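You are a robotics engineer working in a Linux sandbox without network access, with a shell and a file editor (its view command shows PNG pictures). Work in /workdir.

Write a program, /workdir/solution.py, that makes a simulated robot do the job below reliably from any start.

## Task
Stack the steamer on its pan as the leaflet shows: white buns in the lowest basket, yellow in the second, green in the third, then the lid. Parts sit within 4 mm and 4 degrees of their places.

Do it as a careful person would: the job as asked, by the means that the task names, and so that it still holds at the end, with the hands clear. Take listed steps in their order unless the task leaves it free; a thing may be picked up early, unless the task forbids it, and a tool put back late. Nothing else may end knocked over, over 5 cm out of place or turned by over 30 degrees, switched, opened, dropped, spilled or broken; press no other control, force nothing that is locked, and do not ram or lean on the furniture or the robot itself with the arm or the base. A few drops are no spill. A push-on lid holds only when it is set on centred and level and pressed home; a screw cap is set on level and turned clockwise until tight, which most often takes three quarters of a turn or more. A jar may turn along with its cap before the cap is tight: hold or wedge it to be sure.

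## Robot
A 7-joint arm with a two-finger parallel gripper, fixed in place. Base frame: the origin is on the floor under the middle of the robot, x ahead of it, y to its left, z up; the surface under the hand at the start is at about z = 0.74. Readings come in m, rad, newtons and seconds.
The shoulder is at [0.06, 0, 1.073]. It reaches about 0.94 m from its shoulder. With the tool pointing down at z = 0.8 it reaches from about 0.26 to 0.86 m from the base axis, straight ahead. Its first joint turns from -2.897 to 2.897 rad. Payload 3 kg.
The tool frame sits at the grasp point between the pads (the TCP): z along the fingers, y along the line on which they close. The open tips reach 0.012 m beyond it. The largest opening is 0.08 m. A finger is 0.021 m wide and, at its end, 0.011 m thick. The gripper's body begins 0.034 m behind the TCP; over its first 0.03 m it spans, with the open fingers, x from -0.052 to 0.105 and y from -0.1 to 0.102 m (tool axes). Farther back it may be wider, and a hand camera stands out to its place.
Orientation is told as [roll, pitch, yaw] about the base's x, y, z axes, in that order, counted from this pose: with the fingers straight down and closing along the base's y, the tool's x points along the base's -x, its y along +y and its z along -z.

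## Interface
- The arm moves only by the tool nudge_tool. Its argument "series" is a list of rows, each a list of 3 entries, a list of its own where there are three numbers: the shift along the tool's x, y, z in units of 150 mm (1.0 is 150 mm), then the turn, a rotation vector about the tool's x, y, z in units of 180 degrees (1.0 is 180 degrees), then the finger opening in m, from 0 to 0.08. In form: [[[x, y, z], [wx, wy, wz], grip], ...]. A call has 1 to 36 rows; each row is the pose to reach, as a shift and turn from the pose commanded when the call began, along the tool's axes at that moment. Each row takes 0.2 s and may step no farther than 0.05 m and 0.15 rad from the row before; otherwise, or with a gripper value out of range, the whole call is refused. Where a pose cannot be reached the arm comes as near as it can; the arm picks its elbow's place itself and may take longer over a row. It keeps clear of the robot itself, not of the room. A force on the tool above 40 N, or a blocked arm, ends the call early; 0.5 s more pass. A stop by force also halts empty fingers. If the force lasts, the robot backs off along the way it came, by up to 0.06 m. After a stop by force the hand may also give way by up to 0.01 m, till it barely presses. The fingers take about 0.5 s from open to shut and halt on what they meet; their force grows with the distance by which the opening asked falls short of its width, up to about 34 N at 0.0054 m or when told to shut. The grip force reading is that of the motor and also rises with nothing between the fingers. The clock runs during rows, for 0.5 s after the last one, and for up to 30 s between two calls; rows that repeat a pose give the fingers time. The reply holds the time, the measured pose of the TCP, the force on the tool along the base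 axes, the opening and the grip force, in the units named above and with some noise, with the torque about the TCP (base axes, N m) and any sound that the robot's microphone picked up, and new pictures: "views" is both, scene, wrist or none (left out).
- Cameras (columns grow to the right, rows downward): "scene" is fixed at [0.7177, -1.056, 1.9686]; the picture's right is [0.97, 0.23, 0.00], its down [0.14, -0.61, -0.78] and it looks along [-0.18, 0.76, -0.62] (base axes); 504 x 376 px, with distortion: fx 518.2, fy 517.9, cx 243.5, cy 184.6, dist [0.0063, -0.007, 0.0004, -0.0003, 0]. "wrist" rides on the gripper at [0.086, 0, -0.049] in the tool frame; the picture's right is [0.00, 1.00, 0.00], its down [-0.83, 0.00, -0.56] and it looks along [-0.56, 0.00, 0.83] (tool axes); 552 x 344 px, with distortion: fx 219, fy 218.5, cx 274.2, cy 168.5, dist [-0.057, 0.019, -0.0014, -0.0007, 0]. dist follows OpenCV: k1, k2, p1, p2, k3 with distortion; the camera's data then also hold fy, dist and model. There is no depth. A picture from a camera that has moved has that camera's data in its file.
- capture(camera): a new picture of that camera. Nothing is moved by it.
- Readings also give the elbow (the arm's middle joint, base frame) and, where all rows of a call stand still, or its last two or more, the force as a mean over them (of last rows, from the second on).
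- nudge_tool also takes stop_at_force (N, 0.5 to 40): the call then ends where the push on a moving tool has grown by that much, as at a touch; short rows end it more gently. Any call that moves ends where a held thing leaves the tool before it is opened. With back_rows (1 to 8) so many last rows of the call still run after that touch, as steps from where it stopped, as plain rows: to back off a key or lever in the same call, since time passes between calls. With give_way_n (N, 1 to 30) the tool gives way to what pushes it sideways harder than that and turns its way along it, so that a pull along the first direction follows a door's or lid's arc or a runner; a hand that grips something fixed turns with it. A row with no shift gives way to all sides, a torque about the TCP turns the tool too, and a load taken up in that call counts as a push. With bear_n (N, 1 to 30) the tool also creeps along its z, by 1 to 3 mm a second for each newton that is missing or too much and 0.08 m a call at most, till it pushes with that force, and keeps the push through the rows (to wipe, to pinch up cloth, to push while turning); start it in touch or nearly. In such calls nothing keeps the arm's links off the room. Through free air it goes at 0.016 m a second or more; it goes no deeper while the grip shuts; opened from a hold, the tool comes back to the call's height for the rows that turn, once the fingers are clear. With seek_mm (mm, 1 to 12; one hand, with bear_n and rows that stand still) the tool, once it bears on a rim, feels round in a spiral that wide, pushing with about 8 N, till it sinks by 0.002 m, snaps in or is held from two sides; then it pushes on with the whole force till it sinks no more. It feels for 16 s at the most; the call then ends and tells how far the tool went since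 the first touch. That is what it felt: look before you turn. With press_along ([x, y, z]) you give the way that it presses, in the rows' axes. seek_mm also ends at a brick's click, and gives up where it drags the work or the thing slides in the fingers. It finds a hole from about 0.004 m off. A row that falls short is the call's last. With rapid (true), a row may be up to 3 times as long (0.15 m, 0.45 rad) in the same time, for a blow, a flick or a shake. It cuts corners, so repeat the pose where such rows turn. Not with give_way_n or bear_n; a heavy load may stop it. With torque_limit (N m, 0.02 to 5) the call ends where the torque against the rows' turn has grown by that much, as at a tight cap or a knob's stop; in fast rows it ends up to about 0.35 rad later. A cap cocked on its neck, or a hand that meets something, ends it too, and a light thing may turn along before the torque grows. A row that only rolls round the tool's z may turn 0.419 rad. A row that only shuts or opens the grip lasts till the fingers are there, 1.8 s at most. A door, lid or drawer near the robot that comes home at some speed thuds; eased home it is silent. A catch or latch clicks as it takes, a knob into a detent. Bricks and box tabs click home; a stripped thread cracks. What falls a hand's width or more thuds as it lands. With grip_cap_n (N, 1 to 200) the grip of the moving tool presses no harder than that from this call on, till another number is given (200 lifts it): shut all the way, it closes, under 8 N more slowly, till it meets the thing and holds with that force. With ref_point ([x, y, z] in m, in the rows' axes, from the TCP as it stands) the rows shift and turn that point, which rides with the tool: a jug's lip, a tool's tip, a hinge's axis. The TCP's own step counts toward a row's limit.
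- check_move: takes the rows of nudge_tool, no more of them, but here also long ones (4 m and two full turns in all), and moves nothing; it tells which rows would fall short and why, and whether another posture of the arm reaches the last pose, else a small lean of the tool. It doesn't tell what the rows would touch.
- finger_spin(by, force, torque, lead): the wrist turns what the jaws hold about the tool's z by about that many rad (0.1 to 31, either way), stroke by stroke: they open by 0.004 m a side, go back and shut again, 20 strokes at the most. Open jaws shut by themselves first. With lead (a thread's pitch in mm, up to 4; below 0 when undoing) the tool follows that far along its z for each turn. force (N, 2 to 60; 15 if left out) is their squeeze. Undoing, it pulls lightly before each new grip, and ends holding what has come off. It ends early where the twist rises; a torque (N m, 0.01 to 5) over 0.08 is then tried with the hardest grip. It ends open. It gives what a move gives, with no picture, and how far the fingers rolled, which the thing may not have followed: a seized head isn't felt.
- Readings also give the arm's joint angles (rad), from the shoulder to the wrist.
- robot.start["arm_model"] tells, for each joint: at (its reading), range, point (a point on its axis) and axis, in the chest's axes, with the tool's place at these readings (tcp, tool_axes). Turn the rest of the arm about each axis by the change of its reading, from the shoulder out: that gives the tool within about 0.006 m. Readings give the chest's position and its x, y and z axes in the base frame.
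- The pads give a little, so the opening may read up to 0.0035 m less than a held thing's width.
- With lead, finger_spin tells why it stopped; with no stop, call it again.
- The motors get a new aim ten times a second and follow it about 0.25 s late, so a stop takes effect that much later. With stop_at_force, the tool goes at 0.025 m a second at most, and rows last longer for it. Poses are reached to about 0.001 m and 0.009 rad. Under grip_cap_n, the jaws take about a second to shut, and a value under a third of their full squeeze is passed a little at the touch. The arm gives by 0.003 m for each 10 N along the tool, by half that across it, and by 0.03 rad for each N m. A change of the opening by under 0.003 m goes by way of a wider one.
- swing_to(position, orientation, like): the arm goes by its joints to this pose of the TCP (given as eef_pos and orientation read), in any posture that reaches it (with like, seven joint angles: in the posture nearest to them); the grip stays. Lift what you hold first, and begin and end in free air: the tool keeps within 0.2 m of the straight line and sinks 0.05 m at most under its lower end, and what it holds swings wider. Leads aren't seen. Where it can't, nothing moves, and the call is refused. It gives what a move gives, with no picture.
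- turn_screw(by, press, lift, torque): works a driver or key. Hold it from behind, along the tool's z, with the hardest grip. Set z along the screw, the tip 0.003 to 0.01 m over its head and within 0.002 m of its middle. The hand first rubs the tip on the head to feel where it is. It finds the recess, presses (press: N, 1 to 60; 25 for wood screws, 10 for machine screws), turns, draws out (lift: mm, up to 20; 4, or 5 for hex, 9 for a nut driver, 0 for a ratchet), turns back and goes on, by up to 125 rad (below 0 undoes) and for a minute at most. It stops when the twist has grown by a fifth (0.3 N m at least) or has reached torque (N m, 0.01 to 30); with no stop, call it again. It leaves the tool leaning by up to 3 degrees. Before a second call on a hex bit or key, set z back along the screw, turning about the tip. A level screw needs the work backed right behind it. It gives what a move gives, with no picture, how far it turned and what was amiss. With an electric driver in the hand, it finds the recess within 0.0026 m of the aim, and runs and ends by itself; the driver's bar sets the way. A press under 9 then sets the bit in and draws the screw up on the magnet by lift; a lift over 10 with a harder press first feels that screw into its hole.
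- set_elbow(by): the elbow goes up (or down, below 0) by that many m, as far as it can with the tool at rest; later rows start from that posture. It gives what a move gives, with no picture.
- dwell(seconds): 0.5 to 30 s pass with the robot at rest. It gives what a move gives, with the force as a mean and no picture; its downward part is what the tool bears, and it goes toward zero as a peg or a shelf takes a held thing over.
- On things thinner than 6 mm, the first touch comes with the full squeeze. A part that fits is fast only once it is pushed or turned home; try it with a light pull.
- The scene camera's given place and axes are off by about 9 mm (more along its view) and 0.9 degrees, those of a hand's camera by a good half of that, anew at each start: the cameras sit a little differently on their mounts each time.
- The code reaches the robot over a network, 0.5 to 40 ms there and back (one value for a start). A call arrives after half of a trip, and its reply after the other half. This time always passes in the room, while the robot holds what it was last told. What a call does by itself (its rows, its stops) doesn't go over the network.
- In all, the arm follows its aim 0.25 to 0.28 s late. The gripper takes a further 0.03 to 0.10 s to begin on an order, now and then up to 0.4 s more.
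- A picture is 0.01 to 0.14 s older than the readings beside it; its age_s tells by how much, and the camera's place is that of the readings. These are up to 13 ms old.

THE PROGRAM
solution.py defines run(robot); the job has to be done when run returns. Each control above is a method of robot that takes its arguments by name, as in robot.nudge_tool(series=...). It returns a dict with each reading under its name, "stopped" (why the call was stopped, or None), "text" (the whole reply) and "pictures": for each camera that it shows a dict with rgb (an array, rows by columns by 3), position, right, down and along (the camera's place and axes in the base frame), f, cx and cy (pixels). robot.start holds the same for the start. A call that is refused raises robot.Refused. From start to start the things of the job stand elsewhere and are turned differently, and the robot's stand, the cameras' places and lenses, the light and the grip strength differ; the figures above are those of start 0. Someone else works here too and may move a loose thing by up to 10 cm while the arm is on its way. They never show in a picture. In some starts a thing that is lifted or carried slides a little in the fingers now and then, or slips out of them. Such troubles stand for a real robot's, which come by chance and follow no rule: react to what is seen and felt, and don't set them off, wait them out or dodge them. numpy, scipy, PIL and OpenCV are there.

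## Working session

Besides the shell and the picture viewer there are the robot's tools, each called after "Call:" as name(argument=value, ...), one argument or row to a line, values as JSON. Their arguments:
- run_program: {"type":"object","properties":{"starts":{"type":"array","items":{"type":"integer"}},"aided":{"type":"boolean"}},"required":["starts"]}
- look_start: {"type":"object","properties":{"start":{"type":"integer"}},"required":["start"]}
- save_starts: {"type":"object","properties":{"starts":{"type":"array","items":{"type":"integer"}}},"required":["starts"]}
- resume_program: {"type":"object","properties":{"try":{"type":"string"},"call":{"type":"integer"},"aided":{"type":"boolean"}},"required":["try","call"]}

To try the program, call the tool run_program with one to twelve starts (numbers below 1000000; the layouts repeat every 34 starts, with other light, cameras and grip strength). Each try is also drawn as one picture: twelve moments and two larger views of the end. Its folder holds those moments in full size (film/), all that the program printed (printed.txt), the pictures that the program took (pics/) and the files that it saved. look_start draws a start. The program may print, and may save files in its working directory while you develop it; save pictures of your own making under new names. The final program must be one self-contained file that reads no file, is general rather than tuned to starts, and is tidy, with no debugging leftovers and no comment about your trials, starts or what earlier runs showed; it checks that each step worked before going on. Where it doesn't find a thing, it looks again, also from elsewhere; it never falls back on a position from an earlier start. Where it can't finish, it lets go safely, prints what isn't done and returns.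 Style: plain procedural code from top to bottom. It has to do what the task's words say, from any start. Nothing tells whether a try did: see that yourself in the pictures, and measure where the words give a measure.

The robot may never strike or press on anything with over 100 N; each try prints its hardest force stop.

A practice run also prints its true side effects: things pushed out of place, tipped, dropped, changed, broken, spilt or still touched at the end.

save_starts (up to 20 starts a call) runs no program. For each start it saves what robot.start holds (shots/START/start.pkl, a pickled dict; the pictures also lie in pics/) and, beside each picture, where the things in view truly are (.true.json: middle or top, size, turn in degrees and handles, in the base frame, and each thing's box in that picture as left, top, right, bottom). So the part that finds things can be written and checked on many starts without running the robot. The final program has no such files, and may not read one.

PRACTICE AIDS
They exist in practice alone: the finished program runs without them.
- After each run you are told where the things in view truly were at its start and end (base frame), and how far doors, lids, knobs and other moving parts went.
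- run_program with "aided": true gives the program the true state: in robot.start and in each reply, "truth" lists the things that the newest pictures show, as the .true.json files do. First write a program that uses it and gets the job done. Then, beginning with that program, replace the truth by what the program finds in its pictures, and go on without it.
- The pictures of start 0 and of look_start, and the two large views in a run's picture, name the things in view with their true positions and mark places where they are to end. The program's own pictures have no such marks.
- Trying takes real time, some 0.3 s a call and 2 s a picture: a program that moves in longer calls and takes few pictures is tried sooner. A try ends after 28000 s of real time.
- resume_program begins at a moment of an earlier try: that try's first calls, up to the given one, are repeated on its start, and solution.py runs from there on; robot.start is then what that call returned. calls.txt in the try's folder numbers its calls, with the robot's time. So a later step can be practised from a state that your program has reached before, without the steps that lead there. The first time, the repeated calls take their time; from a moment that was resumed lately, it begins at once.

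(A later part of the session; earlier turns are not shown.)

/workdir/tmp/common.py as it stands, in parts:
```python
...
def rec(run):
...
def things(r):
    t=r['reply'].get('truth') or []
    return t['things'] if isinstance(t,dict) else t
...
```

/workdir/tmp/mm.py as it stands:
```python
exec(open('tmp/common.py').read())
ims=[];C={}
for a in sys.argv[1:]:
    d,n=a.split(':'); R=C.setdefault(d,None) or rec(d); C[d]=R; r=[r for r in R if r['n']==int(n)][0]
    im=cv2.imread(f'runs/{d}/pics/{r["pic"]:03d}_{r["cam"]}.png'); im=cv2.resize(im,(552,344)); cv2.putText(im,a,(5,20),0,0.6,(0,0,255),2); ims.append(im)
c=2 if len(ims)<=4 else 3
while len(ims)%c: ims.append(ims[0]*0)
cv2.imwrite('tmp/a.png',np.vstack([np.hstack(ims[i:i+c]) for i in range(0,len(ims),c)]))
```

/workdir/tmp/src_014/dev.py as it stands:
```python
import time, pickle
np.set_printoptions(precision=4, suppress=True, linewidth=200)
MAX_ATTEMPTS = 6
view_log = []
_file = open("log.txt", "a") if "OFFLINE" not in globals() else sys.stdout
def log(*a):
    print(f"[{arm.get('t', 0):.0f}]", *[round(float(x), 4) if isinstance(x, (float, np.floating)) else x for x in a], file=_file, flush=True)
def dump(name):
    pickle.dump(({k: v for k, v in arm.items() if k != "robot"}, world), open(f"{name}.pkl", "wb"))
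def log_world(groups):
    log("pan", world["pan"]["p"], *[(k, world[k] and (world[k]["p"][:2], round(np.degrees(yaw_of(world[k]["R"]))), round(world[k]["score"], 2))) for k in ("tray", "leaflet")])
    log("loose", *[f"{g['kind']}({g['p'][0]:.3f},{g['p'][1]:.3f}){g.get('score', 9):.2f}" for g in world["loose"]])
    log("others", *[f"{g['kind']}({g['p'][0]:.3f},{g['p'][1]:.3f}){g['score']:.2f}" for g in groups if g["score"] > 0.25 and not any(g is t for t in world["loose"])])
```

```bash
cd /workdir && cat > tmp/q.py <<'E'
exec(open('tmp/common.py').read())
R=rec('039_start153')
for r in R:
    if r['n']>380 and r['name']=='capture':
        g=[t for t in things(r) if 'green' in t['name'] and ('middle' not in t or (t['middle'][2]<0.9 and t['middle'][0]<0.4))]
        if g: print(r['n'],r['cam'],r['by'][:4],round(r['arm']['t']),[ {k:v for k,v in t.items() if k not in('name',)} for t in g])
E
python3 tmp/q.py | head -70 | cut -c1-300
```

```text
384 wrist ['photo', 'grip', 'take', 'add_bun'] 638 [{'centre': [0.501, 0.375, 0.756], 'size': [0.049, 0.049, 0.032], 'yaw': 45.0, 'tilt': 0, 'foot_top_z': [0.74, 0.772]}, {'centre': [0.466, 0.465, 0.76], 'size': [0.049, 0.049, 0.032], 'yaw': -10.0, 'tilt': 0, 'foot_top_z': [0.744, 0.776]}, {'centre'
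389 wrist ['photo', 'grip', 'take', 'add_bun'] 646 [{'centre': [0.501, 0.375, 0.756], 'size': [0.049, 0.049, 0.032], 'yaw': 45.0, 'tilt': 0, 'foot_top_z': [0.74, 0.772]}, {'centre': [0.466, 0.465, 0.76], 'size': [0.049, 0.049, 0.032], 'yaw': -10.0, 'tilt': 0, 'foot_top_z': [0.744, 0.776]}, {'centre'
393 wrist ['call', 'command', 'swing', 'travel'] 650 [{'centre': [0.501, 0.375, 0.756], 'size': [0.049, 0.049, 0.032], 'yaw': 45.0, 'tilt': 0, 'foot_top_z': [0.74, 0.772]}, {'centre': [0.246, 0.571, 0.76], 'size': [0.049, 0.049, 0.032], 'yaw': -152.0, 'tilt': 123, 'foot_top_z': [0.728, 0.792]}, {'ce
394 scene ['call', 'command', 'swing', 'travel'] 650 [{'centre': [0.501, 0.375, 0.756], 'size': [0.049, 0.049, 0.032], 'yaw': 45.0, 'tilt': 0, 'foot_top_z': [0.74, 0.772]}, {'centre': [0.238, 0.576, 0.759], 'size': [0.049, 0.049, 0.032], 'yaw': -143.0, 'tilt': 131, 'foot_top_z': [0.725, 0.793]}, {'c
399 wrist ['photo', 'look_at', 'find_top_basket', 'inspect_buns'] 659 [{'centre': [0.501, 0.375, 0.756], 'size': [0.049, 0.049, 0.032], 'yaw': 45.0, 'tilt': 0, 'foot_top_z': [0.74, 0.772]}, {'centre': [0.455, 0.714, 0.756], 'size': [0.049, 0.049, 0.032], 'yaw': -57.0, 'tilt': 0, 'foot_top_z': [0.74,
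402 wrist ['photo', 'view_from', 'sweep', 'survey'] 664 [{'centre': [0.501, 0.375, 0.756], 'size': [0.049, 0.049, 0.032], 'yaw': 45.0, 'tilt': 0, 'foot_top_z': [0.74, 0.772]}, {'centre': [0.455, 0.714, 0.756], 'size': [0.049, 0.049, 0.032], 'yaw': -57.0, 'tilt': 0, 'foot_top_z': [0.74, 0.772]}]
405 wrist ['photo', 'view_from', 'sweep', 'survey'] 666 [{'centre': [0.501, 0.375, 0.756], 'size': [0.049, 0.049, 0.032], 'yaw': 45.0, 'tilt': 0, 'foot_top_z': [0.74, 0.772]}, {'centre': [0.455, 0.714, 0.756], 'size': [0.049, 0.049, 0.032], 'yaw': -57.0, 'tilt': 0, 'foot_top_z': [0.74, 0.772]}]
408 wrist ['photo', 'view_from', 'sweep', 'survey'] 670 [{'centre': [0.501, 0.375, 0.756], 'size': [0.049, 0.049, 0.032], 'yaw': 45.0, 'tilt': 0, 'foot_top_z': [0.74, 0.772]}, {'centre': [0.222, 0.586, 0.759], 'size': [0.049, 0.049, 0.032], 'yaw': -107.0, 'tilt': 127, 'foot_top_z': [0.723, 0.795]}, 
411 wrist ['photo', 'view_from', 'sweep', 'survey'] 673 [{'centre': [0.501, 0.375, 0.756], 'size': [0.049, 0.049, 0.032], 'yaw': 45.0, 'tilt': 0, 'foot_top_z': [0.74, 0.772]}, {'centre': [0.222, 0.586, 0.759], 'size': [0.049, 0.049, 0.032], 'yaw': -107.0, 'tilt': 127, 'foot_top_z': [0.723, 0.795]}, 
414 wrist ['photo', 'view_from', 'sweep', 'survey'] 676 [{'centre': [0.501, 0.375, 0.756], 'size': [0.049, 0.049, 0.032], 'yaw': 45.0, 'tilt': 0, 'foot_top_z': [0.74, 0.772]}, {'centre': [0.222, 0.586, 0.759], 'size': [0.049, 0.049, 0.032], 'yaw': -107.0, 'tilt': 127, 'foot_top_z': [0.723, 0.795]}, 
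417 wrist ['photo', 'view_from', 'sweep', 'survey'] 678 [{'centre': [0.501, 0.375, 0.756], 'size': [0.049, 0.049, 0.032], 'yaw': 45.0, 'tilt': 0, 'foot_top_z': [0.74, 0.772]}, {'centre': [0.222, 0.586, 0.759], 'size': [0.049, 0.049, 0.032], 'yaw': -107.0, 'tilt': 127, 'foot_top_z': [0.723, 0.795]}, 
420 wrist ['photo', 'view_from', 'sweep', 'survey'] 681 [{'centre': [0.501, 0.375, 0.756], 'size': [0.049, 0.049, 0.032], 'yaw': 45.0, 'tilt': 0, 'foot_top_z': [0.74, 0.772]}, {'centre': [0.222, 0.586, 0.759], 'size': [0.049, 0.049, 0.032], 'yaw': -107.0, 'tilt': 127, 'foot_top_z': [0.723, 0.795]}, 
423 wrist ['photo', 'grip', 'take', 'add_bun'] 708 [{'centre': [0.501, 0.375, 0.756], 'size': [0.049, 0.049, 0.032], 'yaw': 45.0, 'tilt': 0, 'foot_top_z': [0.74, 0.772]}, {'centre': [0.222, 0.586, 0.759], 'size': [0.049, 0.049, 0.032], 'yaw': -107.0, 'tilt': 127, 'foot_top_z': [0.723, 0.795]}, {'cen
430 wrist ['photo', 'look_at', 'find_top_basket', 'inspect_buns'] 719 [{'centre': [0.501, 0.375, 0.756], 'size': [0.049, 0.049, 0.032], 'yaw': 45.0, 'tilt': 0, 'foot_top_z': [0.74, 0.772]}, {'centre': [0.455, 0.714, 0.756], 'size': [0.049, 0.049, 0.032], 'yaw': -57.0, 'tilt': 0, 'foot_top_z': [0.74,
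434 wrist ['photo', 'view_from', 'sweep', 'survey'] 727 [{'centre': [0.501, 0.375, 0.756], 'size': [0.049, 0.049, 0.032], 'yaw': 45.0, 'tilt': 0, 'foot_top_z': [0.74, 0.772]}, {'centre': [0.455, 0.714, 0.756], 'size': [0.049, 0.049, 0.032], 'yaw': -57.0, 'tilt': 0, 'foot_top_z': [0.74, 0.772]}]
437 wrist ['photo', 'view_from', 'sweep', 'survey'] 730 [{'centre': [0.501, 0.375, 0.756], 'size': [0.049, 0.049, 0.032], 'yaw': 45.0, 'tilt': 0, 'foot_top_z': [0.74, 0.772]}, {'centre': [0.222, 0.586, 0.759], 'size': [0.049, 0.049, 0.032], 'yaw': -107.0, 'tilt': 127, 'foot_top_z': [0.723, 0.795]}, 
441 wrist ['photo', 'view_from', 'sweep', 'survey'] 734 [{'centre': [0.501, 0.375, 0.756], 'size': [0.049, 0.049, 0.032], 'yaw': 45.0, 'tilt': 0, 'foot_top_z': [0.74, 0.772]}, {'centre': [0.222, 0.586, 0.759], 'size': [0.049, 0.049, 0.032], 'yaw': -107.0, 'tilt': 127, 'foot_top_z': [0.723, 0.795]}, 
444 wrist ['photo', 'view_from', 'sweep', 'survey'] 738 [{'centre': [0.501, 0.375, 0.756], 'size': [0.049, 0.049, 0.032], 'yaw': 45.0, 'tilt': 0, 'foot_top_z': [0.74, 0.772]}, {'centre': [0.222, 0.586, 0.759], 'size': [0.049, 0.049, 0.032], 'yaw': -107.0, 'tilt': 127, 'foot_top_z': [0.723, 0.795]}, 
447 wrist ['photo', 'view_from', 'sweep', 'survey'] 741 [{'centre': [0.501, 0.375, 0.756], 'size': [0.049, 0.049, 0.032], 'yaw': 45.0, 'tilt': 0, 'foot_top_z': [0.74, 0.772]}, {'centre': [0.222, 0.586, 0.759], 'size': [0.049, 0.049, 0.032], 'yaw': -107.0, 'tilt': 127, 'foot_top_z': [0.723, 0.795]}, 
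450 wrist ['photo', 'view_from', 'sweep', 'survey'] 744 [{'centre': [0.501, 0.375, 0.756], 'size': [0.049, 0.049, 0.032], 'yaw': 45.0, 'tilt': 0, 'foot_top_z': [0.74, 0.772]}, {'centre': [0.222, 0.586, 0.759], 'size': [0.049, 0.049, 0.032], 'yaw': -107.0, 'tilt': 127, 'foot_top_z': [0.723, 0.795]}, 
453 wrist ['photo', 'view_from', 'sweep', 'survey'] 746 [{'centre': [0.501, 0.375, 0.756], 'size': [0.049, 0.049, 0.032], 'yaw': 45.0, 'tilt': 0, 'foot_top_z': [0.74, 0.772]}, {'centre': [0.222, 0.586, 0.759], 'size': [0.049, 0.049, 0.032], 'yaw': -107.0, 'tilt': 127, 'foot_top_z': [0.723, 0.795]}, 
456 wrist ['photo', 'grip', 'take', 'add_bun'] 778 [{'centre': [0.501, 0.375, 0.756], 'size': [0.049, 0.049, 0.032], 'yaw': 45.0, 'tilt': 0, 'foot_top_z': [0.74, 0.772]}, {'centre': [0.222, 0.586, 0.759], 'size': [0.049, 0.049, 0.032], 'yaw': -107.0, 'tilt': 127, 'foot_top_z': [0.723, 0.795]}, {'cen
463 wrist ['photo', 'look_at', 'find_top_basket', 'inspect_buns'] 789 [{'centre': [0.501, 0.375, 0.756], 'size': [0.049, 0.049, 0.032], 'yaw': 45.0, 'tilt': 0, 'foot_top_z': [0.74, 0.772]}, {'centre': [0.455, 0.714, 0.756], 'size': [0.049, 0.049, 0.032], 'yaw': -57.0, 'tilt': 0, 'foot_top_z': [0.74,
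467 wrist ['photo', 'view_from', 'sweep', 'survey'] 797 [{'centre': [0.501, 0.375, 0.756], 'size': [0.049, 0.049, 0.032], 'yaw': 45.0, 'tilt': 0, 'foot_top_z': [0.74, 0.772]}, {'centre': [0.455, 0.714, 0.756], 'size': [0.049, 0.049, 0.032], 'yaw': -57.0, 'tilt': 0, 'foot_top_z': [0.74, 0.772]}]
470 wrist ['photo', 'view_from', 'sweep', 'survey'] 800 [{'centre': [0.501, 0.375, 0.756], 'size': [0.049, 0.049, 0.032], 'yaw': 45.0, 'tilt': 0, 'foot_top_z': [0.74, 0.772]}, {'centre': [0.455, 0.714, 0.756], 'size': [0.049, 0.049, 0.032], 'yaw': -57.0, 'tilt': 0, 'foot_top_z': [0.74, 0.772]}]
473 wrist ['photo', 'view_from', 'sweep', 'survey'] 803 [{'centre': [0.501, 0.375, 0.756], 'size': [0.049, 0.049, 0.032], 'yaw': 45.0, 'tilt': 0, 'foot_top_z': [0.74, 0.772]}, {'centre': [0.222, 0.586, 0.759], 'size': [0.049, 0.049, 0.032], 'yaw': -107.0, 'tilt': 127, 'foot_top_z': [0.723, 0.795]}, 
476 wrist ['photo', 'view_from', 'sweep', 'survey'] 806 [{'centre': [0.501, 0.375, 0.756], 'size': [0.049, 0.049, 0.032], 'yaw': 45.0, 'tilt': 0, 'foot_top_z': [0.74, 0.772]}, {'centre': [0.222, 0.586, 0.759], 'size': [0.049, 0.049, 0.032], 'yaw': -107.0, 'tilt': 127, 'foot_top_z': [0.723, 0.795]}, 
479 wrist ['photo', 'view_from', 'sweep', 'survey'] 809 [{'centre': [0.501, 0.375, 0.756], 'size': [0.049, 0.049, 0.032], 'yaw': 45.0, 'tilt': 0, 'foot_top_z': [0.74, 0.772]}, {'centre': [0.222, 0.586, 0.759], 'size': [0.049, 0.049, 0.032], 'yaw': -107.0, 'tilt': 127, 'foot_top_z': [0.723, 0.795]}, 
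482 wrist ['photo', 'view_from', 'sweep', 'survey'] 812 [{'centre': [0.501, 0.375, 0.756], 'size': [0.049, 0.049, 0.032], 'yaw': 45.0, 'tilt': 0, 'foot_top_z': [0.74, 0.772]}, {'centre': [0.222, 0.586, 0.759], 'size': [0.049, 0.049, 0.032], 'yaw': -107.0, 'tilt': 127, 'foot_top_z': [0.723, 0.795]}, 
485 wrist ['photo', 'view_from', 'sweep', 'survey'] 814 [{'centre': [0.501, 0.375, 0.756], 'size': [0.049, 0.049, 0.032], 'yaw': 45.0, 'tilt': 0, 'foot_top_z': [0.74, 0.772]}, {'centre': [0.455, 0.714, 0.756], 'size': [0.049, 0.049, 0.032], 'yaw': -57.0, 'tilt': 0, 'foot_top_z': [0.74, 0.772]}]
490 wrist ['photo', 'grip', 'take', 'add_bun'] 839 [{'centre': [0.501, 0.375, 0.756], 'size': [0.049, 0.049, 0.032], 'yaw': 45.0, 'tilt': 0, 'foot_top_z': [0.74, 0.772]}, {'centre': [0.222, 0.586, 0.759], 'size': [0.049, 0.049, 0.032], 'yaw': -107.0, 'tilt': 127, 'foot_top_z': [0.723, 0.795]}, {'cen
497 wrist ['photo', 'look_at', 'find_top_basket', 'inspect_buns'] 850 [{'centre': [0.501, 0.375, 0.756], 'size': [0.049, 0.049, 0.032], 'yaw': 45.0, 'tilt': 0, 'foot_top_z': [0.74, 0.772]}, {'centre': [0.455, 0.714, 0.756], 'size': [0.049, 0.049, 0.032], 'yaw': -57.0, 'tilt': 0, 'foot_top_z': [0.74,
501 wrist ['photo', 'view_from', 'sweep', 'survey'] 858 [{'centre': [0.501, 0.375, 0.756], 'size': [0.049, 0.049, 0.032], 'yaw': 45.0, 'tilt': 0, 'foot_top_z': [0.74, 0.772]}, {'centre': [0.455, 0.714, 0.756], 'size': [0.049, 0.049, 0.032], 'yaw': -57.0, 'tilt': 0, 'foot_top_z': [0.74, 0.772]}]
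504 wrist ['photo', 'view_from', 'sweep', 'survey'] 862 [{'centre': [0.501, 0.375, 0.756], 'size': [0.049, 0.049, 0.032], 'yaw': 45.0, 'tilt': 0, 'foot_top_z': [0.74, 0.772]}, {'centre': [0.455, 0.714, 0.756], 'size': [0.049, 0.049, 0.032], 'yaw': -57.0, 'tilt': 0, 'foot_top_z': [0.74, 0.772]}]
507 wrist ['photo', 'view_from', 'sweep', 'survey'] 865 [{'centre': [0.501, 0.375, 0.756], 'size': [0.049, 0.049, 0.032], 'yaw': 45.0, 'tilt': 0, 'foot_top_z': [0.74, 0.772]}, {'centre': [0.222, 0.586, 0.759], 'size': [0.049, 0.049, 0.032], 'yaw': -107.0, 'tilt': 127, 'foot_top_z': [0.723, 0.795]}, 
510 wrist ['photo', 'view_from', 'sweep', 'survey'] 868 [{'centre': [0.501, 0.375, 0.756], 'size': [0.049, 0.049, 0.032], 'yaw': 45.0, 'tilt': 0, 'foot_top_z': [0.74, 0.772]}, {'centre': [0.222, 0.586, 0.759], 'size': [0.049, 0.049, 0.032], 'yaw': -107.0, 'tilt': 127, 'foot_top_z': [0.723, 0.795]}, 
513 wrist ['photo', 'view_from', 'sweep', 'survey'] 871 [{'centre': [0.501, 0.375, 0.756], 'size': [0.049, 0.049, 0.032], 'yaw': 45.0, 'tilt': 0, 'foot_top_z': [0.74, 0.772]}, {'centre': [0.222, 0.586, 0.759], 'size': [0.049, 0.049, 0.032], 'yaw': -107.0, 'tilt': 127, 'foot_top_z': [0.723, 0.795]}, 
516 wrist ['photo', 'view_from', 'sweep', 'survey'] 874 [{'centre': [0.501, 0.375, 0.756], 'size': [0.049, 0.049, 0.032], 'yaw': 45.0, 'tilt': 0, 'foot_top_z': [0.74, 0.772]}, {'centre': [0.222, 0.586, 0.759], 'size': [0.049, 0.049, 0.032], 'yaw': -107.0, 'tilt': 127, 'foot_top_z': [0.723, 0.795]}, 
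519 wrist ['photo', 'view_from', 'sweep', 'survey'] 877 [{'centre': [0.501, 0.375, 0.756], 'size': [0.049, 0.049, 0.032], 'yaw': 45.0, 'tilt': 0, 'foot_top_z': [0.74, 0.772]}, {'centre': [0.222, 0.586, 0.759], 'size': [0.049, 0.049, 0.032], 'yaw': -107.0, 'tilt': 127, 'foot_top_z': [0.723, 0.795]}, 
522 wrist ['photo', 'grip', 'take', 'add_bun'] 899 [{'centre': [0.501, 0.375, 0.756], 'size': [0.049, 0.049, 0.032], 'yaw': 45.0, 'tilt': 0, 'foot_top_z': [0.74, 0.772]}, {'centre': [0.222, 0.586, 0.759], 'size': [0.049, 0.049, 0.032], 'yaw': -107.0, 'tilt': 127, 'foot_top_z': [0.723, 0.795]}, {'cen
529 wrist ['photo', 'look_at', 'find_top_basket', 'inspect_buns'] 911 [{'centre': [0.501, 0.375, 0.756], 'size': [0.049, 0.049, 0.032], 'yaw': 45.0, 'tilt': 0, 'foot_top_z': [0.74, 0.772]}, {'centre': [0.455, 0.714, 0.756], 'size': [0.049, 0.049, 0.032], 'yaw': -57.0, 'tilt': 0, 'foot_top_z': [0.74,
533 wrist ['photo', 'view_from', 'sweep', 'survey'] 919 [{'centre': [0.501, 0.375, 0.756], 'size': [0.049, 0.049, 0.032], 'yaw': 45.0, 'tilt': 0, 'foot_top_z': [0.74, 0.772]}, {'centre': [0.455, 0.714, 0.756], 'size': [0.049, 0.049, 0.032], 'yaw': -57.0, 'tilt': 0, 'foot_top_z': [0.74, 0.772]}]
536 wrist ['photo', 'view_from', 'sweep', 'survey'] 922 [{'centre': [0.501, 0.375, 0.756], 'size': [0.049, 0.049, 0.032], 'yaw': 45.0, 'tilt': 0, 'foot_top_z': [0.74, 0.772]}, {'centre': [0.222, 0.586, 0.759], 'size': [0.049, 0.049, 0.032], 'yaw': -107.0, 'tilt': 127, 'foot_top_z': [0.723, 0.795]}, 
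540 wrist ['photo', 'view_from', 'sweep', 'survey'] 927 [{'centre': [0.501, 0.375, 0.756], 'size': [0.049, 0.049, 0.032], 'yaw': 45.0, 'tilt': 0, 'foot_top_z': [0.74, 0.772]}, {'centre': [0.222, 0.586, 0.759], 'size': [0.049, 0.049, 0.032], 'yaw': -107.0, 'tilt': 127, 'foot_top_z': [0.723, 0.795]}, 
543 wrist ['photo', 'view_from', 'sweep', 'survey'] 930 [{'centre': [0.501, 0.375, 0.756], 'size': [0.049, 0.049, 0.032], 'yaw': 45.0, 'tilt': 0, 'foot_top_z': [0.74, 0.772]}, {'centre': [0.222, 0.586, 0.759], 'size': [0.049, 0.049, 0.032], 'yaw': -107.0, 'tilt': 127, 'foot_top_z': [0.723, 0.795]}, 
546 wrist ['photo', 'view_from', 'sweep', 'survey'] 933 [{'centre': [0.501, 0.375, 0.756], 'size': [0.049, 0.049, 0.032], 'yaw': 45.0, 'tilt': 0, 'foot_top_z': [0.74, 0.772]}, {'centre': [0.222, 0.586, 0.759], 'size': [0.049, 0.049, 0.032], 'yaw': -107.0, 'tilt': 127, 'foot_top_z': [0.723, 0.795]}, 
549 wrist ['photo', 'view_from', 'sweep', 'survey'] 936 [{'centre': [0.501, 0.375, 0.756], 'size': [0.049, 0.049, 0.032], 'yaw': 45.0, 'tilt': 0, 'foot_top_z': [0.74, 0.772]}, {'centre': [0.222, 0.586, 0.759], 'size': [0.049, 0.049, 0.032], 'yaw': -107.0, 'tilt': 127, 'foot_top_z': [0.723, 0.795]}, 
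552 wrist ['photo', 'view_from', 'sweep', 'survey'] 940 [{'centre': [0.501, 0.375, 0.756], 'size': [0.049, 0.049, 0.032], 'yaw': 45.0, 'tilt': 0, 'foot_top_z': [0.74, 0.772]}, {'centre': [0.222, 0.586, 0.759], 'size': [0.049, 0.049, 0.032], 'yaw': -107.0, 'tilt': 127, 'foot_top_z': [0.723, 0.795]}, 
556 wrist ['photo', 'grip', 'take', 'add_bun'] 956 [{'centre': [0.501, 0.375, 0.756], 'size': [0.049, 0.049, 0.032], 'yaw': 45.0, 'tilt': 0, 'foot_top_z': [0.74, 0.772]}, {'centre': [0.455, 0.714, 0.756], 'size': [0.049, 0.049, 0.032], 'yaw': -57.0, 'tilt': 0, 'foot_top_z': [0.74, 0.772]}]
561 wrist ['photo', 'grip', 'take', 'add_bun'] 964 [{'centre': [0.501, 0.375, 0.756], 'size': [0.049, 0.049, 0.032], 'yaw': 45.0, 'tilt': 0, 'foot_top_z': [0.74, 0.772]}, {'centre': [0.455, 0.714, 0.756], 'size': [0.049, 0.049, 0.032], 'yaw': -57.0, 'tilt': 0, 'foot_top_z': [0.74, 0.772]}]
577 wrist ['photo', 'look_at', 'find_top_basket', 'inspect_buns'] 990 [{'centre': [0.244, 0.494, 0.916], 'size': [0.049, 0.049, 0.032], 'yaw': 67.0, 'tilt': 0, 'foot_top_z': [0.9, 0.932]}, {'centre': [0.455, 0.714, 0.756], 'size': [0.049, 0.049, 0.032], 'yaw': -57.0, 'tilt': 0, 'foot_top_z': [0.74, 
583 wrist ['photo', 'grip', 'take', 'add_bun'] 999 [{'centre': [0.244, 0.494, 0.916], 'size': [0.049, 0.049, 0.032], 'yaw': 67.0, 'tilt': 0, 'foot_top_z': [0.9, 0.932]}, {'centre': [0.455, 0.714, 0.756], 'size': [0.049, 0.049, 0.032], 'yaw': -57.0, 'tilt': 0, 'foot_top_z': [0.74, 0.772]}]
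588 wrist ['photo', 'grip', 'take', 'add_bun'] 1007 [{'centre': [0.244, 0.494, 0.916], 'size': [0.049, 0.049, 0.032], 'yaw': 67.0, 'tilt': 0, 'foot_top_z': [0.9, 0.932]}, {'centre': [0.455, 0.713, 0.756], 'size': [0.049, 0.049, 0.032], 'yaw': -57.0, 'tilt': 0, 'foot_top_z': [0.74, 0.772]}]
590 wrist ['call', 'command', 'glide', 'rise'] 1007 [{'centre': [0.244, 0.494, 0.916], 'size': [0.049, 0.049, 0.032], 'yaw': 67.0, 'tilt': 0, 'foot_top_z': [0.9, 0.932]}, {'centre': [0.454, 0.713, 0.756], 'size': [0.049, 0.049, 0.032], 'yaw': -48.0, 'tilt': 0, 'foot_top_z': [0.74, 0.772]}]
591 scene ['call', 'command', 'glide', 'rise'] 1007 [{'centre': [0.244, 0.494, 0.916], 'size': [0.049, 0.049, 0.032], 'yaw': 67.0, 'tilt': 0, 'foot_top_z': [0.9, 0.932]}, {'centre': [0.454, 0.713, 0.756], 'size': [0.049, 0.049, 0.032], 'yaw': -48.0, 'tilt': 0, 'foot_top_z': [0.74, 0.772]}]
598 wrist ['photo', 'look_at', 'find_top_basket', 'inspect_buns'] 1020 [{'centre': [0.244, 0.494, 0.916], 'size': [0.049, 0.049, 0.032], 'yaw': 67.0, 'tilt': 0, 'foot_top_z': [0.9, 0.932]}, {'centre': [0.454, 0.714, 0.756], 'size': [0.049, 0.049, 0.032], 'yaw': -48.0, 'tilt': 0, 'foot_top_z': [0.74,
601 wrist ['photo', 'view_from', 'sweep', 'survey'] 1024 [{'centre': [0.244, 0.494, 0.916], 'size': [0.049, 0.049, 0.032], 'yaw': 67.0, 'tilt': 0, 'foot_top_z': [0.9, 0.932]}, {'centre': [0.454, 0.714, 0.756], 'size': [0.049, 0.049, 0.032], 'yaw': -48.0, 'tilt': 0, 'foot_top_z': [0.74, 0.772]}]
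604 wrist ['photo', 'view_from', 'sweep', 'survey'] 1027 [{'centre': [0.244, 0.494, 0.916], 'size': [0.049, 0.049, 0.032], 'yaw': 67.0, 'tilt': 0, 'foot_top_z': [0.9, 0.932]}, {'centre': [0.454, 0.714, 0.756], 'size': [0.049, 0.049, 0.032], 'yaw': -48.0, 'tilt': 0, 'foot_top_z': [0.74, 0.772]}]
607 wrist ['photo', 'view_from', 'sweep', 'survey'] 1031 [{'centre': [0.244, 0.494, 0.916], 'size': [0.049, 0.049, 0.032], 'yaw': 67.0, 'tilt': 0, 'foot_top_z': [0.9, 0.932]}, {'centre': [0.222, 0.586, 0.759], 'size': [0.049, 0.049, 0.032], 'yaw': -107.0, 'tilt': 127, 'foot_top_z': [0.723, 0.795]}, 
610 wrist ['photo', 'view_from', 'sweep', 'survey'] 1034 [{'centre': [0.244, 0.494, 0.916], 'size': [0.049, 0.049, 0.032], 'yaw': 67.0, 'tilt': 0, 'foot_top_z': [0.9, 0.932]}, {'centre': [0.222, 0.586, 0.759], 'size': [0.049, 0.049, 0.032], 'yaw': -107.0, 'tilt': 127, 'foot_top_z': [0.723, 0.795]}, 
613 wrist ['photo', 'view_from', 'sweep', 'survey'] 1037 [{'centre': [0.244, 0.494, 0.916], 'size': [0.049, 0.049, 0.032], 'yaw': 67.0, 'tilt': 0, 'foot_top_z': [0.9, 0.932]}, {'centre': [0.222, 0.586, 0.759], 'size': [0.049, 0.049, 0.032], 'yaw': -107.0, 'tilt': 127, 'foot_top_z': [0.723, 0.795]}, 
616 wrist ['photo', 'view_from', 'sweep', 'survey'] 1040 [{'centre': [0.244, 0.494, 0.916], 'size': [0.049, 0.049, 0.032], 'yaw': 67.0, 'tilt': 0, 'foot_top_z': [0.9, 0.932]}, {'centre': [0.222, 0.586, 0.759], 'size': [0.049, 0.049, 0.032], 'yaw': -107.0, 'tilt': 127, 'foot_top_z': [0.723, 0.795]}, 
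619 wrist ['photo', 'view_from', 'sweep', 'survey'] 1043 [{'centre': [0.244, 0.494, 0.916], 'size': [0.049, 0.049, 0.032], 'yaw': 67.0, 'tilt': 0, 'foot_top_z': [0.9, 0.932]}, {'centre': [0.454, 0.714, 0.756], 'size': [0.049, 0.049, 0.032], 'yaw': -48.0, 'tilt': 0, 'foot_top_z': [0.74, 0.772]}]
622 wrist ['photo', 'grip', 'take', 'add_bun'] 1058 [{'centre': [0.244, 0.494, 0.916], 'size': [0.049, 0.049, 0.032], 'yaw': 67.0, 'tilt': 0, 'foot_top_z': [0.9, 0.932]}, {'centre': [0.454, 0.714, 0.756], 'size': [0.049, 0.049, 0.032], 'yaw': -48.0, 'tilt': 0, 'foot_top_z': [0.74, 0.772]}]
625 wrist ['photo', 'grip', 'take', 'add_bun'] 1061 [{'centre': [0.244, 0.494, 0.916], 'size': [0.049, 0.049, 0.032], 'yaw': 67.0, 'tilt': 0, 'foot_top_z': [0.9, 0.932]}, {'centre': [0.454, 0.714, 0.756], 'size': [0.049, 0.049, 0.032], 'yaw': -48.0, 'tilt': 0, 'foot_top_z': [0.74, 0.772]}]
630 wrist ['photo', 'grip', 'take', 'add_bun'] 1070 [{'centre': [0.244, 0.494, 0.916], 'size': [0.049, 0.049, 0.032], 'yaw': 67.0, 'tilt': 0, 'foot_top_z': [0.9, 0.932]}, {'centre': [0.455, 0.714, 0.756], 'size': [0.049, 0.049, 0.032], 'yaw': -48.0, 'tilt': 0, 'foot_top_z': [0.74, 0.772]}]
646 wrist ['photo', 'look_at', 'find_top_basket', 'inspect_buns'] 1096 [{'centre': [0.244, 0.494, 0.916], 'size': [0.049, 0.049, 0.032], 'yaw': 67.0, 'tilt': 0, 'foot_top_z': [0.9, 0.932]}, {'centre': [0.212, 0.44, 0.916], 'size': [0.049, 0.049, 0.032], 'yaw': 92.0, 'tilt': 0, 'foot_top_z': [0.9, 0.
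651 wrist ['photo', 'look_at', 'find_top_basket', 'inspect_buns'] 1102 [{'centre': [0.244, 0.494, 0.916], 'size': [0.049, 0.049, 0.032], 'yaw': 67.0, 'tilt': 0, 'foot_top_z': [0.9, 0.932]}, {'centre': [0.212, 0.44, 0.916], 'size': [0.049, 0.049, 0.032], 'yaw': 92.0, 'tilt': 0, 'foot_top_z': [0.9, 0.
655 wrist ['photo', 'view_from', 'sweep', 'survey'] 1109 [{'centre': [0.244, 0.494, 0.916], 'size': [0.049, 0.049, 0.032], 'yaw': 67.0, 'tilt': 0, 'foot_top_z': [0.9, 0.932]}, {'centre': [0.212, 0.44, 0.916], 'size': [0.049, 0.049, 0.032], 'yaw': 92.0, 'tilt': 0, 'foot_top_z': [0.9, 0.932]}]
658 wrist ['photo', 'view_from', 'sweep', 'survey'] 1112 [{'centre': [0.244, 0.494, 0.916], 'size': [0.049, 0.049, 0.032], 'yaw': 67.0, 'tilt': 0, 'foot_top_z': [0.9, 0.932]}, {'centre': [0.212, 0.44, 0.916], 'size': [0.049, 0.049, 0.032], 'yaw': 92.0, 'tilt': 0, 'foot_top_z': [0.9, 0.932]}]Traceback (most recent call last):
  File "/workdir/tmp/q.py", line 6, in <module>
    if g: print(r['n'],r['cam'],r['by'][:4],round(r['arm']['t']),[ {k:v for k,v in t.items() if k not in('name',)} for t in g])
          ~~~~~^^^^^^^^^^^^^^^^^^^^^^^^^^^^^^^^^^^^^^^^^^^^^^^^^^^^^^^^^^^^^^^^^^^^^^^^^^^^^^^^^^^^^^^^^^^^^^^^^^^^^^^^^^^^^^^^
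BrokenPipeError: [Errno 32] Broken pipe
```

```bash
cd /workdir && python3 tmp/mm.py 039_start153:408 039_start153:411 039_start153:423 039_start153:490; grep -n "^\[[0-9]*\] #\(420\|453\|485\|519\|552\|673\|700\) \(loose\|others\)" runs/039_start153/log.txt | cut -c1-250
```

```text
114:[681] #420 loose lid(0.243,0.681)0.97 green(0.500,0.376)1.00 green(0.453,0.714)1.00 green(0.220,0.591)0.54
115:[681] #420 others white(0.314,1.081)0.33
120:[746] #453 loose lid(0.243,0.681)0.97 green(0.500,0.375)1.00 green(0.454,0.712)1.00 green(0.221,0.591)0.31
121:[746] #453 others
126:[814] #485 loose lid(0.244,0.680)0.97 green(0.500,0.376)1.00 green(0.453,0.713)1.00 green(0.221,0.591)0.21
127:[814] #485 others white(0.574,0.181)0.44 white(0.265,1.093)0.33 white(0.429,0.198)0.28
133:[877] #519 loose lid(0.242,0.681)0.97 green(0.500,0.376)1.00 green(0.453,0.713)1.00 green(0.220,0.591)0.20
134:[877] #519 others white(0.314,1.083)0.33
139:[940] #552 loose lid(0.243,0.680)0.97 green(0.500,0.376)1.00 green(0.454,0.713)1.00
140:[940] #552 others
174:[1127] #673 loose lid(0.243,0.681)0.97
175:[1127] #673 others white(0.315,1.081)0.33
180:[1166] #700 loose lid(0.242,0.680)0.97
181:[1166] #700 others
```

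View /workdir/tmp/a.png

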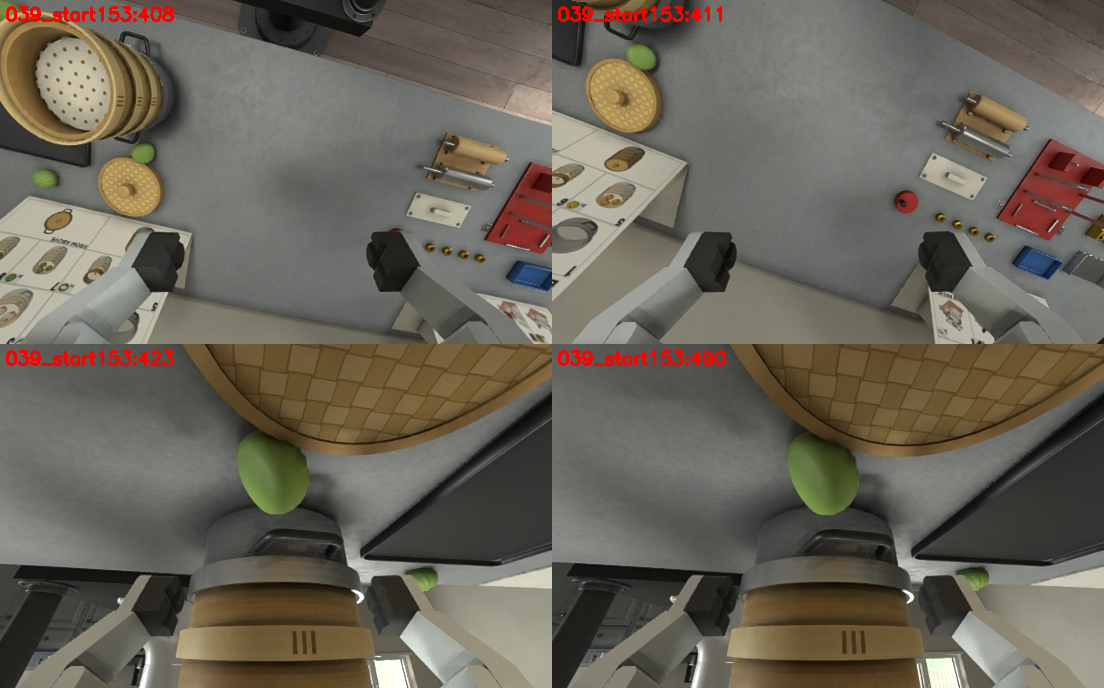

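```bash
cd /workdir && for d in runs/031_* runs/039_*; do echo "$d: $(grep TROUBLE $d/log.txt | grep -v 'in sight' | sed 's/.*TROUBLE //' | tr '\n' ';' | cut -c1-250)"; done; grep -h "left the tool" runs/0[123]*/log.txt 2>/dev/null| cut -c1-170 | sort | uniq | head -40; cat tmp/inj.py
```

```text
runs/031_start65: 
runs/031_start70: the arm was held up;the arm was held up;the arm was held up;the arm was held up;the arm was held up;the arm was held up;the arm was held up;
runs/031_start77: the yellow bun slipped out;the yellow bun slipped out;
runs/031_start80: 
runs/031_start83: 
runs/031_start97: 
runs/039_start140: the basket is not where it was;the basket slipped out;
runs/039_start144: 
runs/039_start146: 
runs/039_start147: 
runs/039_start149: 
runs/039_start150: 
runs/039_start152: the lid slipped out;
runs/039_start153: the basket is not where it was;the white bun slipped out;the green bun slipped out;the green bun is not where it was;the green bun is not where it was;the fingers have no room round the green bun;the green bun is not where it was;the green bun slippe
runs/039_start154: 
runs/039_start155: the fingers met something on the way to the green bun;
runs/039_start156: 
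runs/039_start158: the fingers missed the white bun;
[1009] #591 stopped stopped in row 7: the held thing left the tool; the commanded pose is now the measured one [0.4533 0.7066 0.7814] [0.1, -0.5, 0.3] None
[107] #51 stopped stopped in row 2: the held thing left the tool; the commanded pose is now the measured one [0.1295 0.5393 0.9132] [0.4, -0.6, 1.2] None
[120] stopped row 7: the held thing left the tool; th 7 [ 0.6808 -0.0174  0.8368] [-0.9, -0.3, 0.3] {}
[196] #108 stopped stopped in row 6: the held thing left the tool; the commanded pose is now the measured one [0.1164 0.443  0.8504] [-0.1, -0.4, -0.3] None
[226] #132 stopped stopped in row 6: the held thing left the tool; the commanded pose is now the measured one [0.4    0.3622 0.8307] [0.0, -1.0, -0.4] None
[271] #49 stopped stopped in row 15: the held thing left the tool; the commanded pose is now the measured on [-0.0147  0.5921  0.8278] [1.0, -0.5, -0.1] None
[325] #187 stopped stopped in row 6: the held thing left the tool; the commanded pose is now the measured one [0.4172 0.5896 0.8353] [0.3, 0.4, -0.9] None
[377] #220 stopped the held thing left the tool; the commanded pose is now the measured one [0.4097 0.6656 0.9417] [0.0, -0.4, -0.3] None
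[382] #239 stopped the held thing left the tool; the commanded pose is now the measured one [0.2874 0.3889 0.9452] [-0.9, 0.8, 1.4] None
[422] stopped row 7: the held thing left the tool; th 7 [ 0.9318 -0.1168  0.8304] [-0.1, 0.4, 1.0] {}
[440] #277 stopped stopped in row 7: the held thing left the tool; the commanded pose is now the measured one [0.2915 0.3956 0.8992] [-0.1, 0.0, 2.0] None
[441] #279 stopped stopped in row 6: the held thing left the tool; the commanded pose is now the measured one [0.5937 0.244  0.8312] [-0.1, -0.7, -1.1] None
[565] stopped row 11: the held thing left the tool; t 17 [0.2627 0.574  0.9586] [1.0, -1.0, -0.6] {}
[595] #347 stopped stopped in row 1: the held thing left the tool; the commanded pose is now the measured one [-0.152   0.4687  0.849 ] [0.2, 0.0, 0.1] None
[652] #394 stopped the held thing left the tool; the commanded pose is now the measured one [0.4592 0.4608 1.029 ] [0.1, 0.1, 0.6] None
[711] #432 stopped the held thing left the tool; the commanded pose is now the measured one [0.2149 0.4682 1.0481] [-1.4, 0.1, 3.0] None


_put = put
PLAN = {}
def put(place, axes):
    if not PLAN:
        rng = np.random.default_rng(int(abs(world["pan"]["p"][0]) * 1e6))
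        def off(most): return rng.uniform(0, most) * heading(rng.uniform(0, 6.3))
        PLAN["made"] = 1
        PLAN["basket", int(rng.integers(3))] = (off(0.012), rng.uniform(0.02, 0.065))
        PLAN["lid", 3] = (off(0.012), rng.uniform(0.02, 0.065))
        level = int(rng.integers(3))
        PLAN[COLOURS[level], level + 1, int(rng.integers(1, 4))] = (off(0.02), 0.065)
        log("PLAN", PLAN)
    kind = arm["held"]["kind"]
    key = (kind, len(world["stack"])) + ((still_needed(kind),) if kind in COLOURS else ())
    if key in PLAN and in_stack({"p": place}):
        shift, height = PLAN.pop(key)
        tool, pose = held_at(place, axes)
        travel(tool + 0.065 * UP, pose); glide(tool + shift + height * UP, pose, 0.005)
        arm["held"] = None
        set_grip(openings_for(kind)[0])
        arm["robot"].dwell(seconds=1); arm["robot"].capture(camera="wrist")
        raise Trouble(f"test drop of {kind}")
    return _put(place, axes)
```

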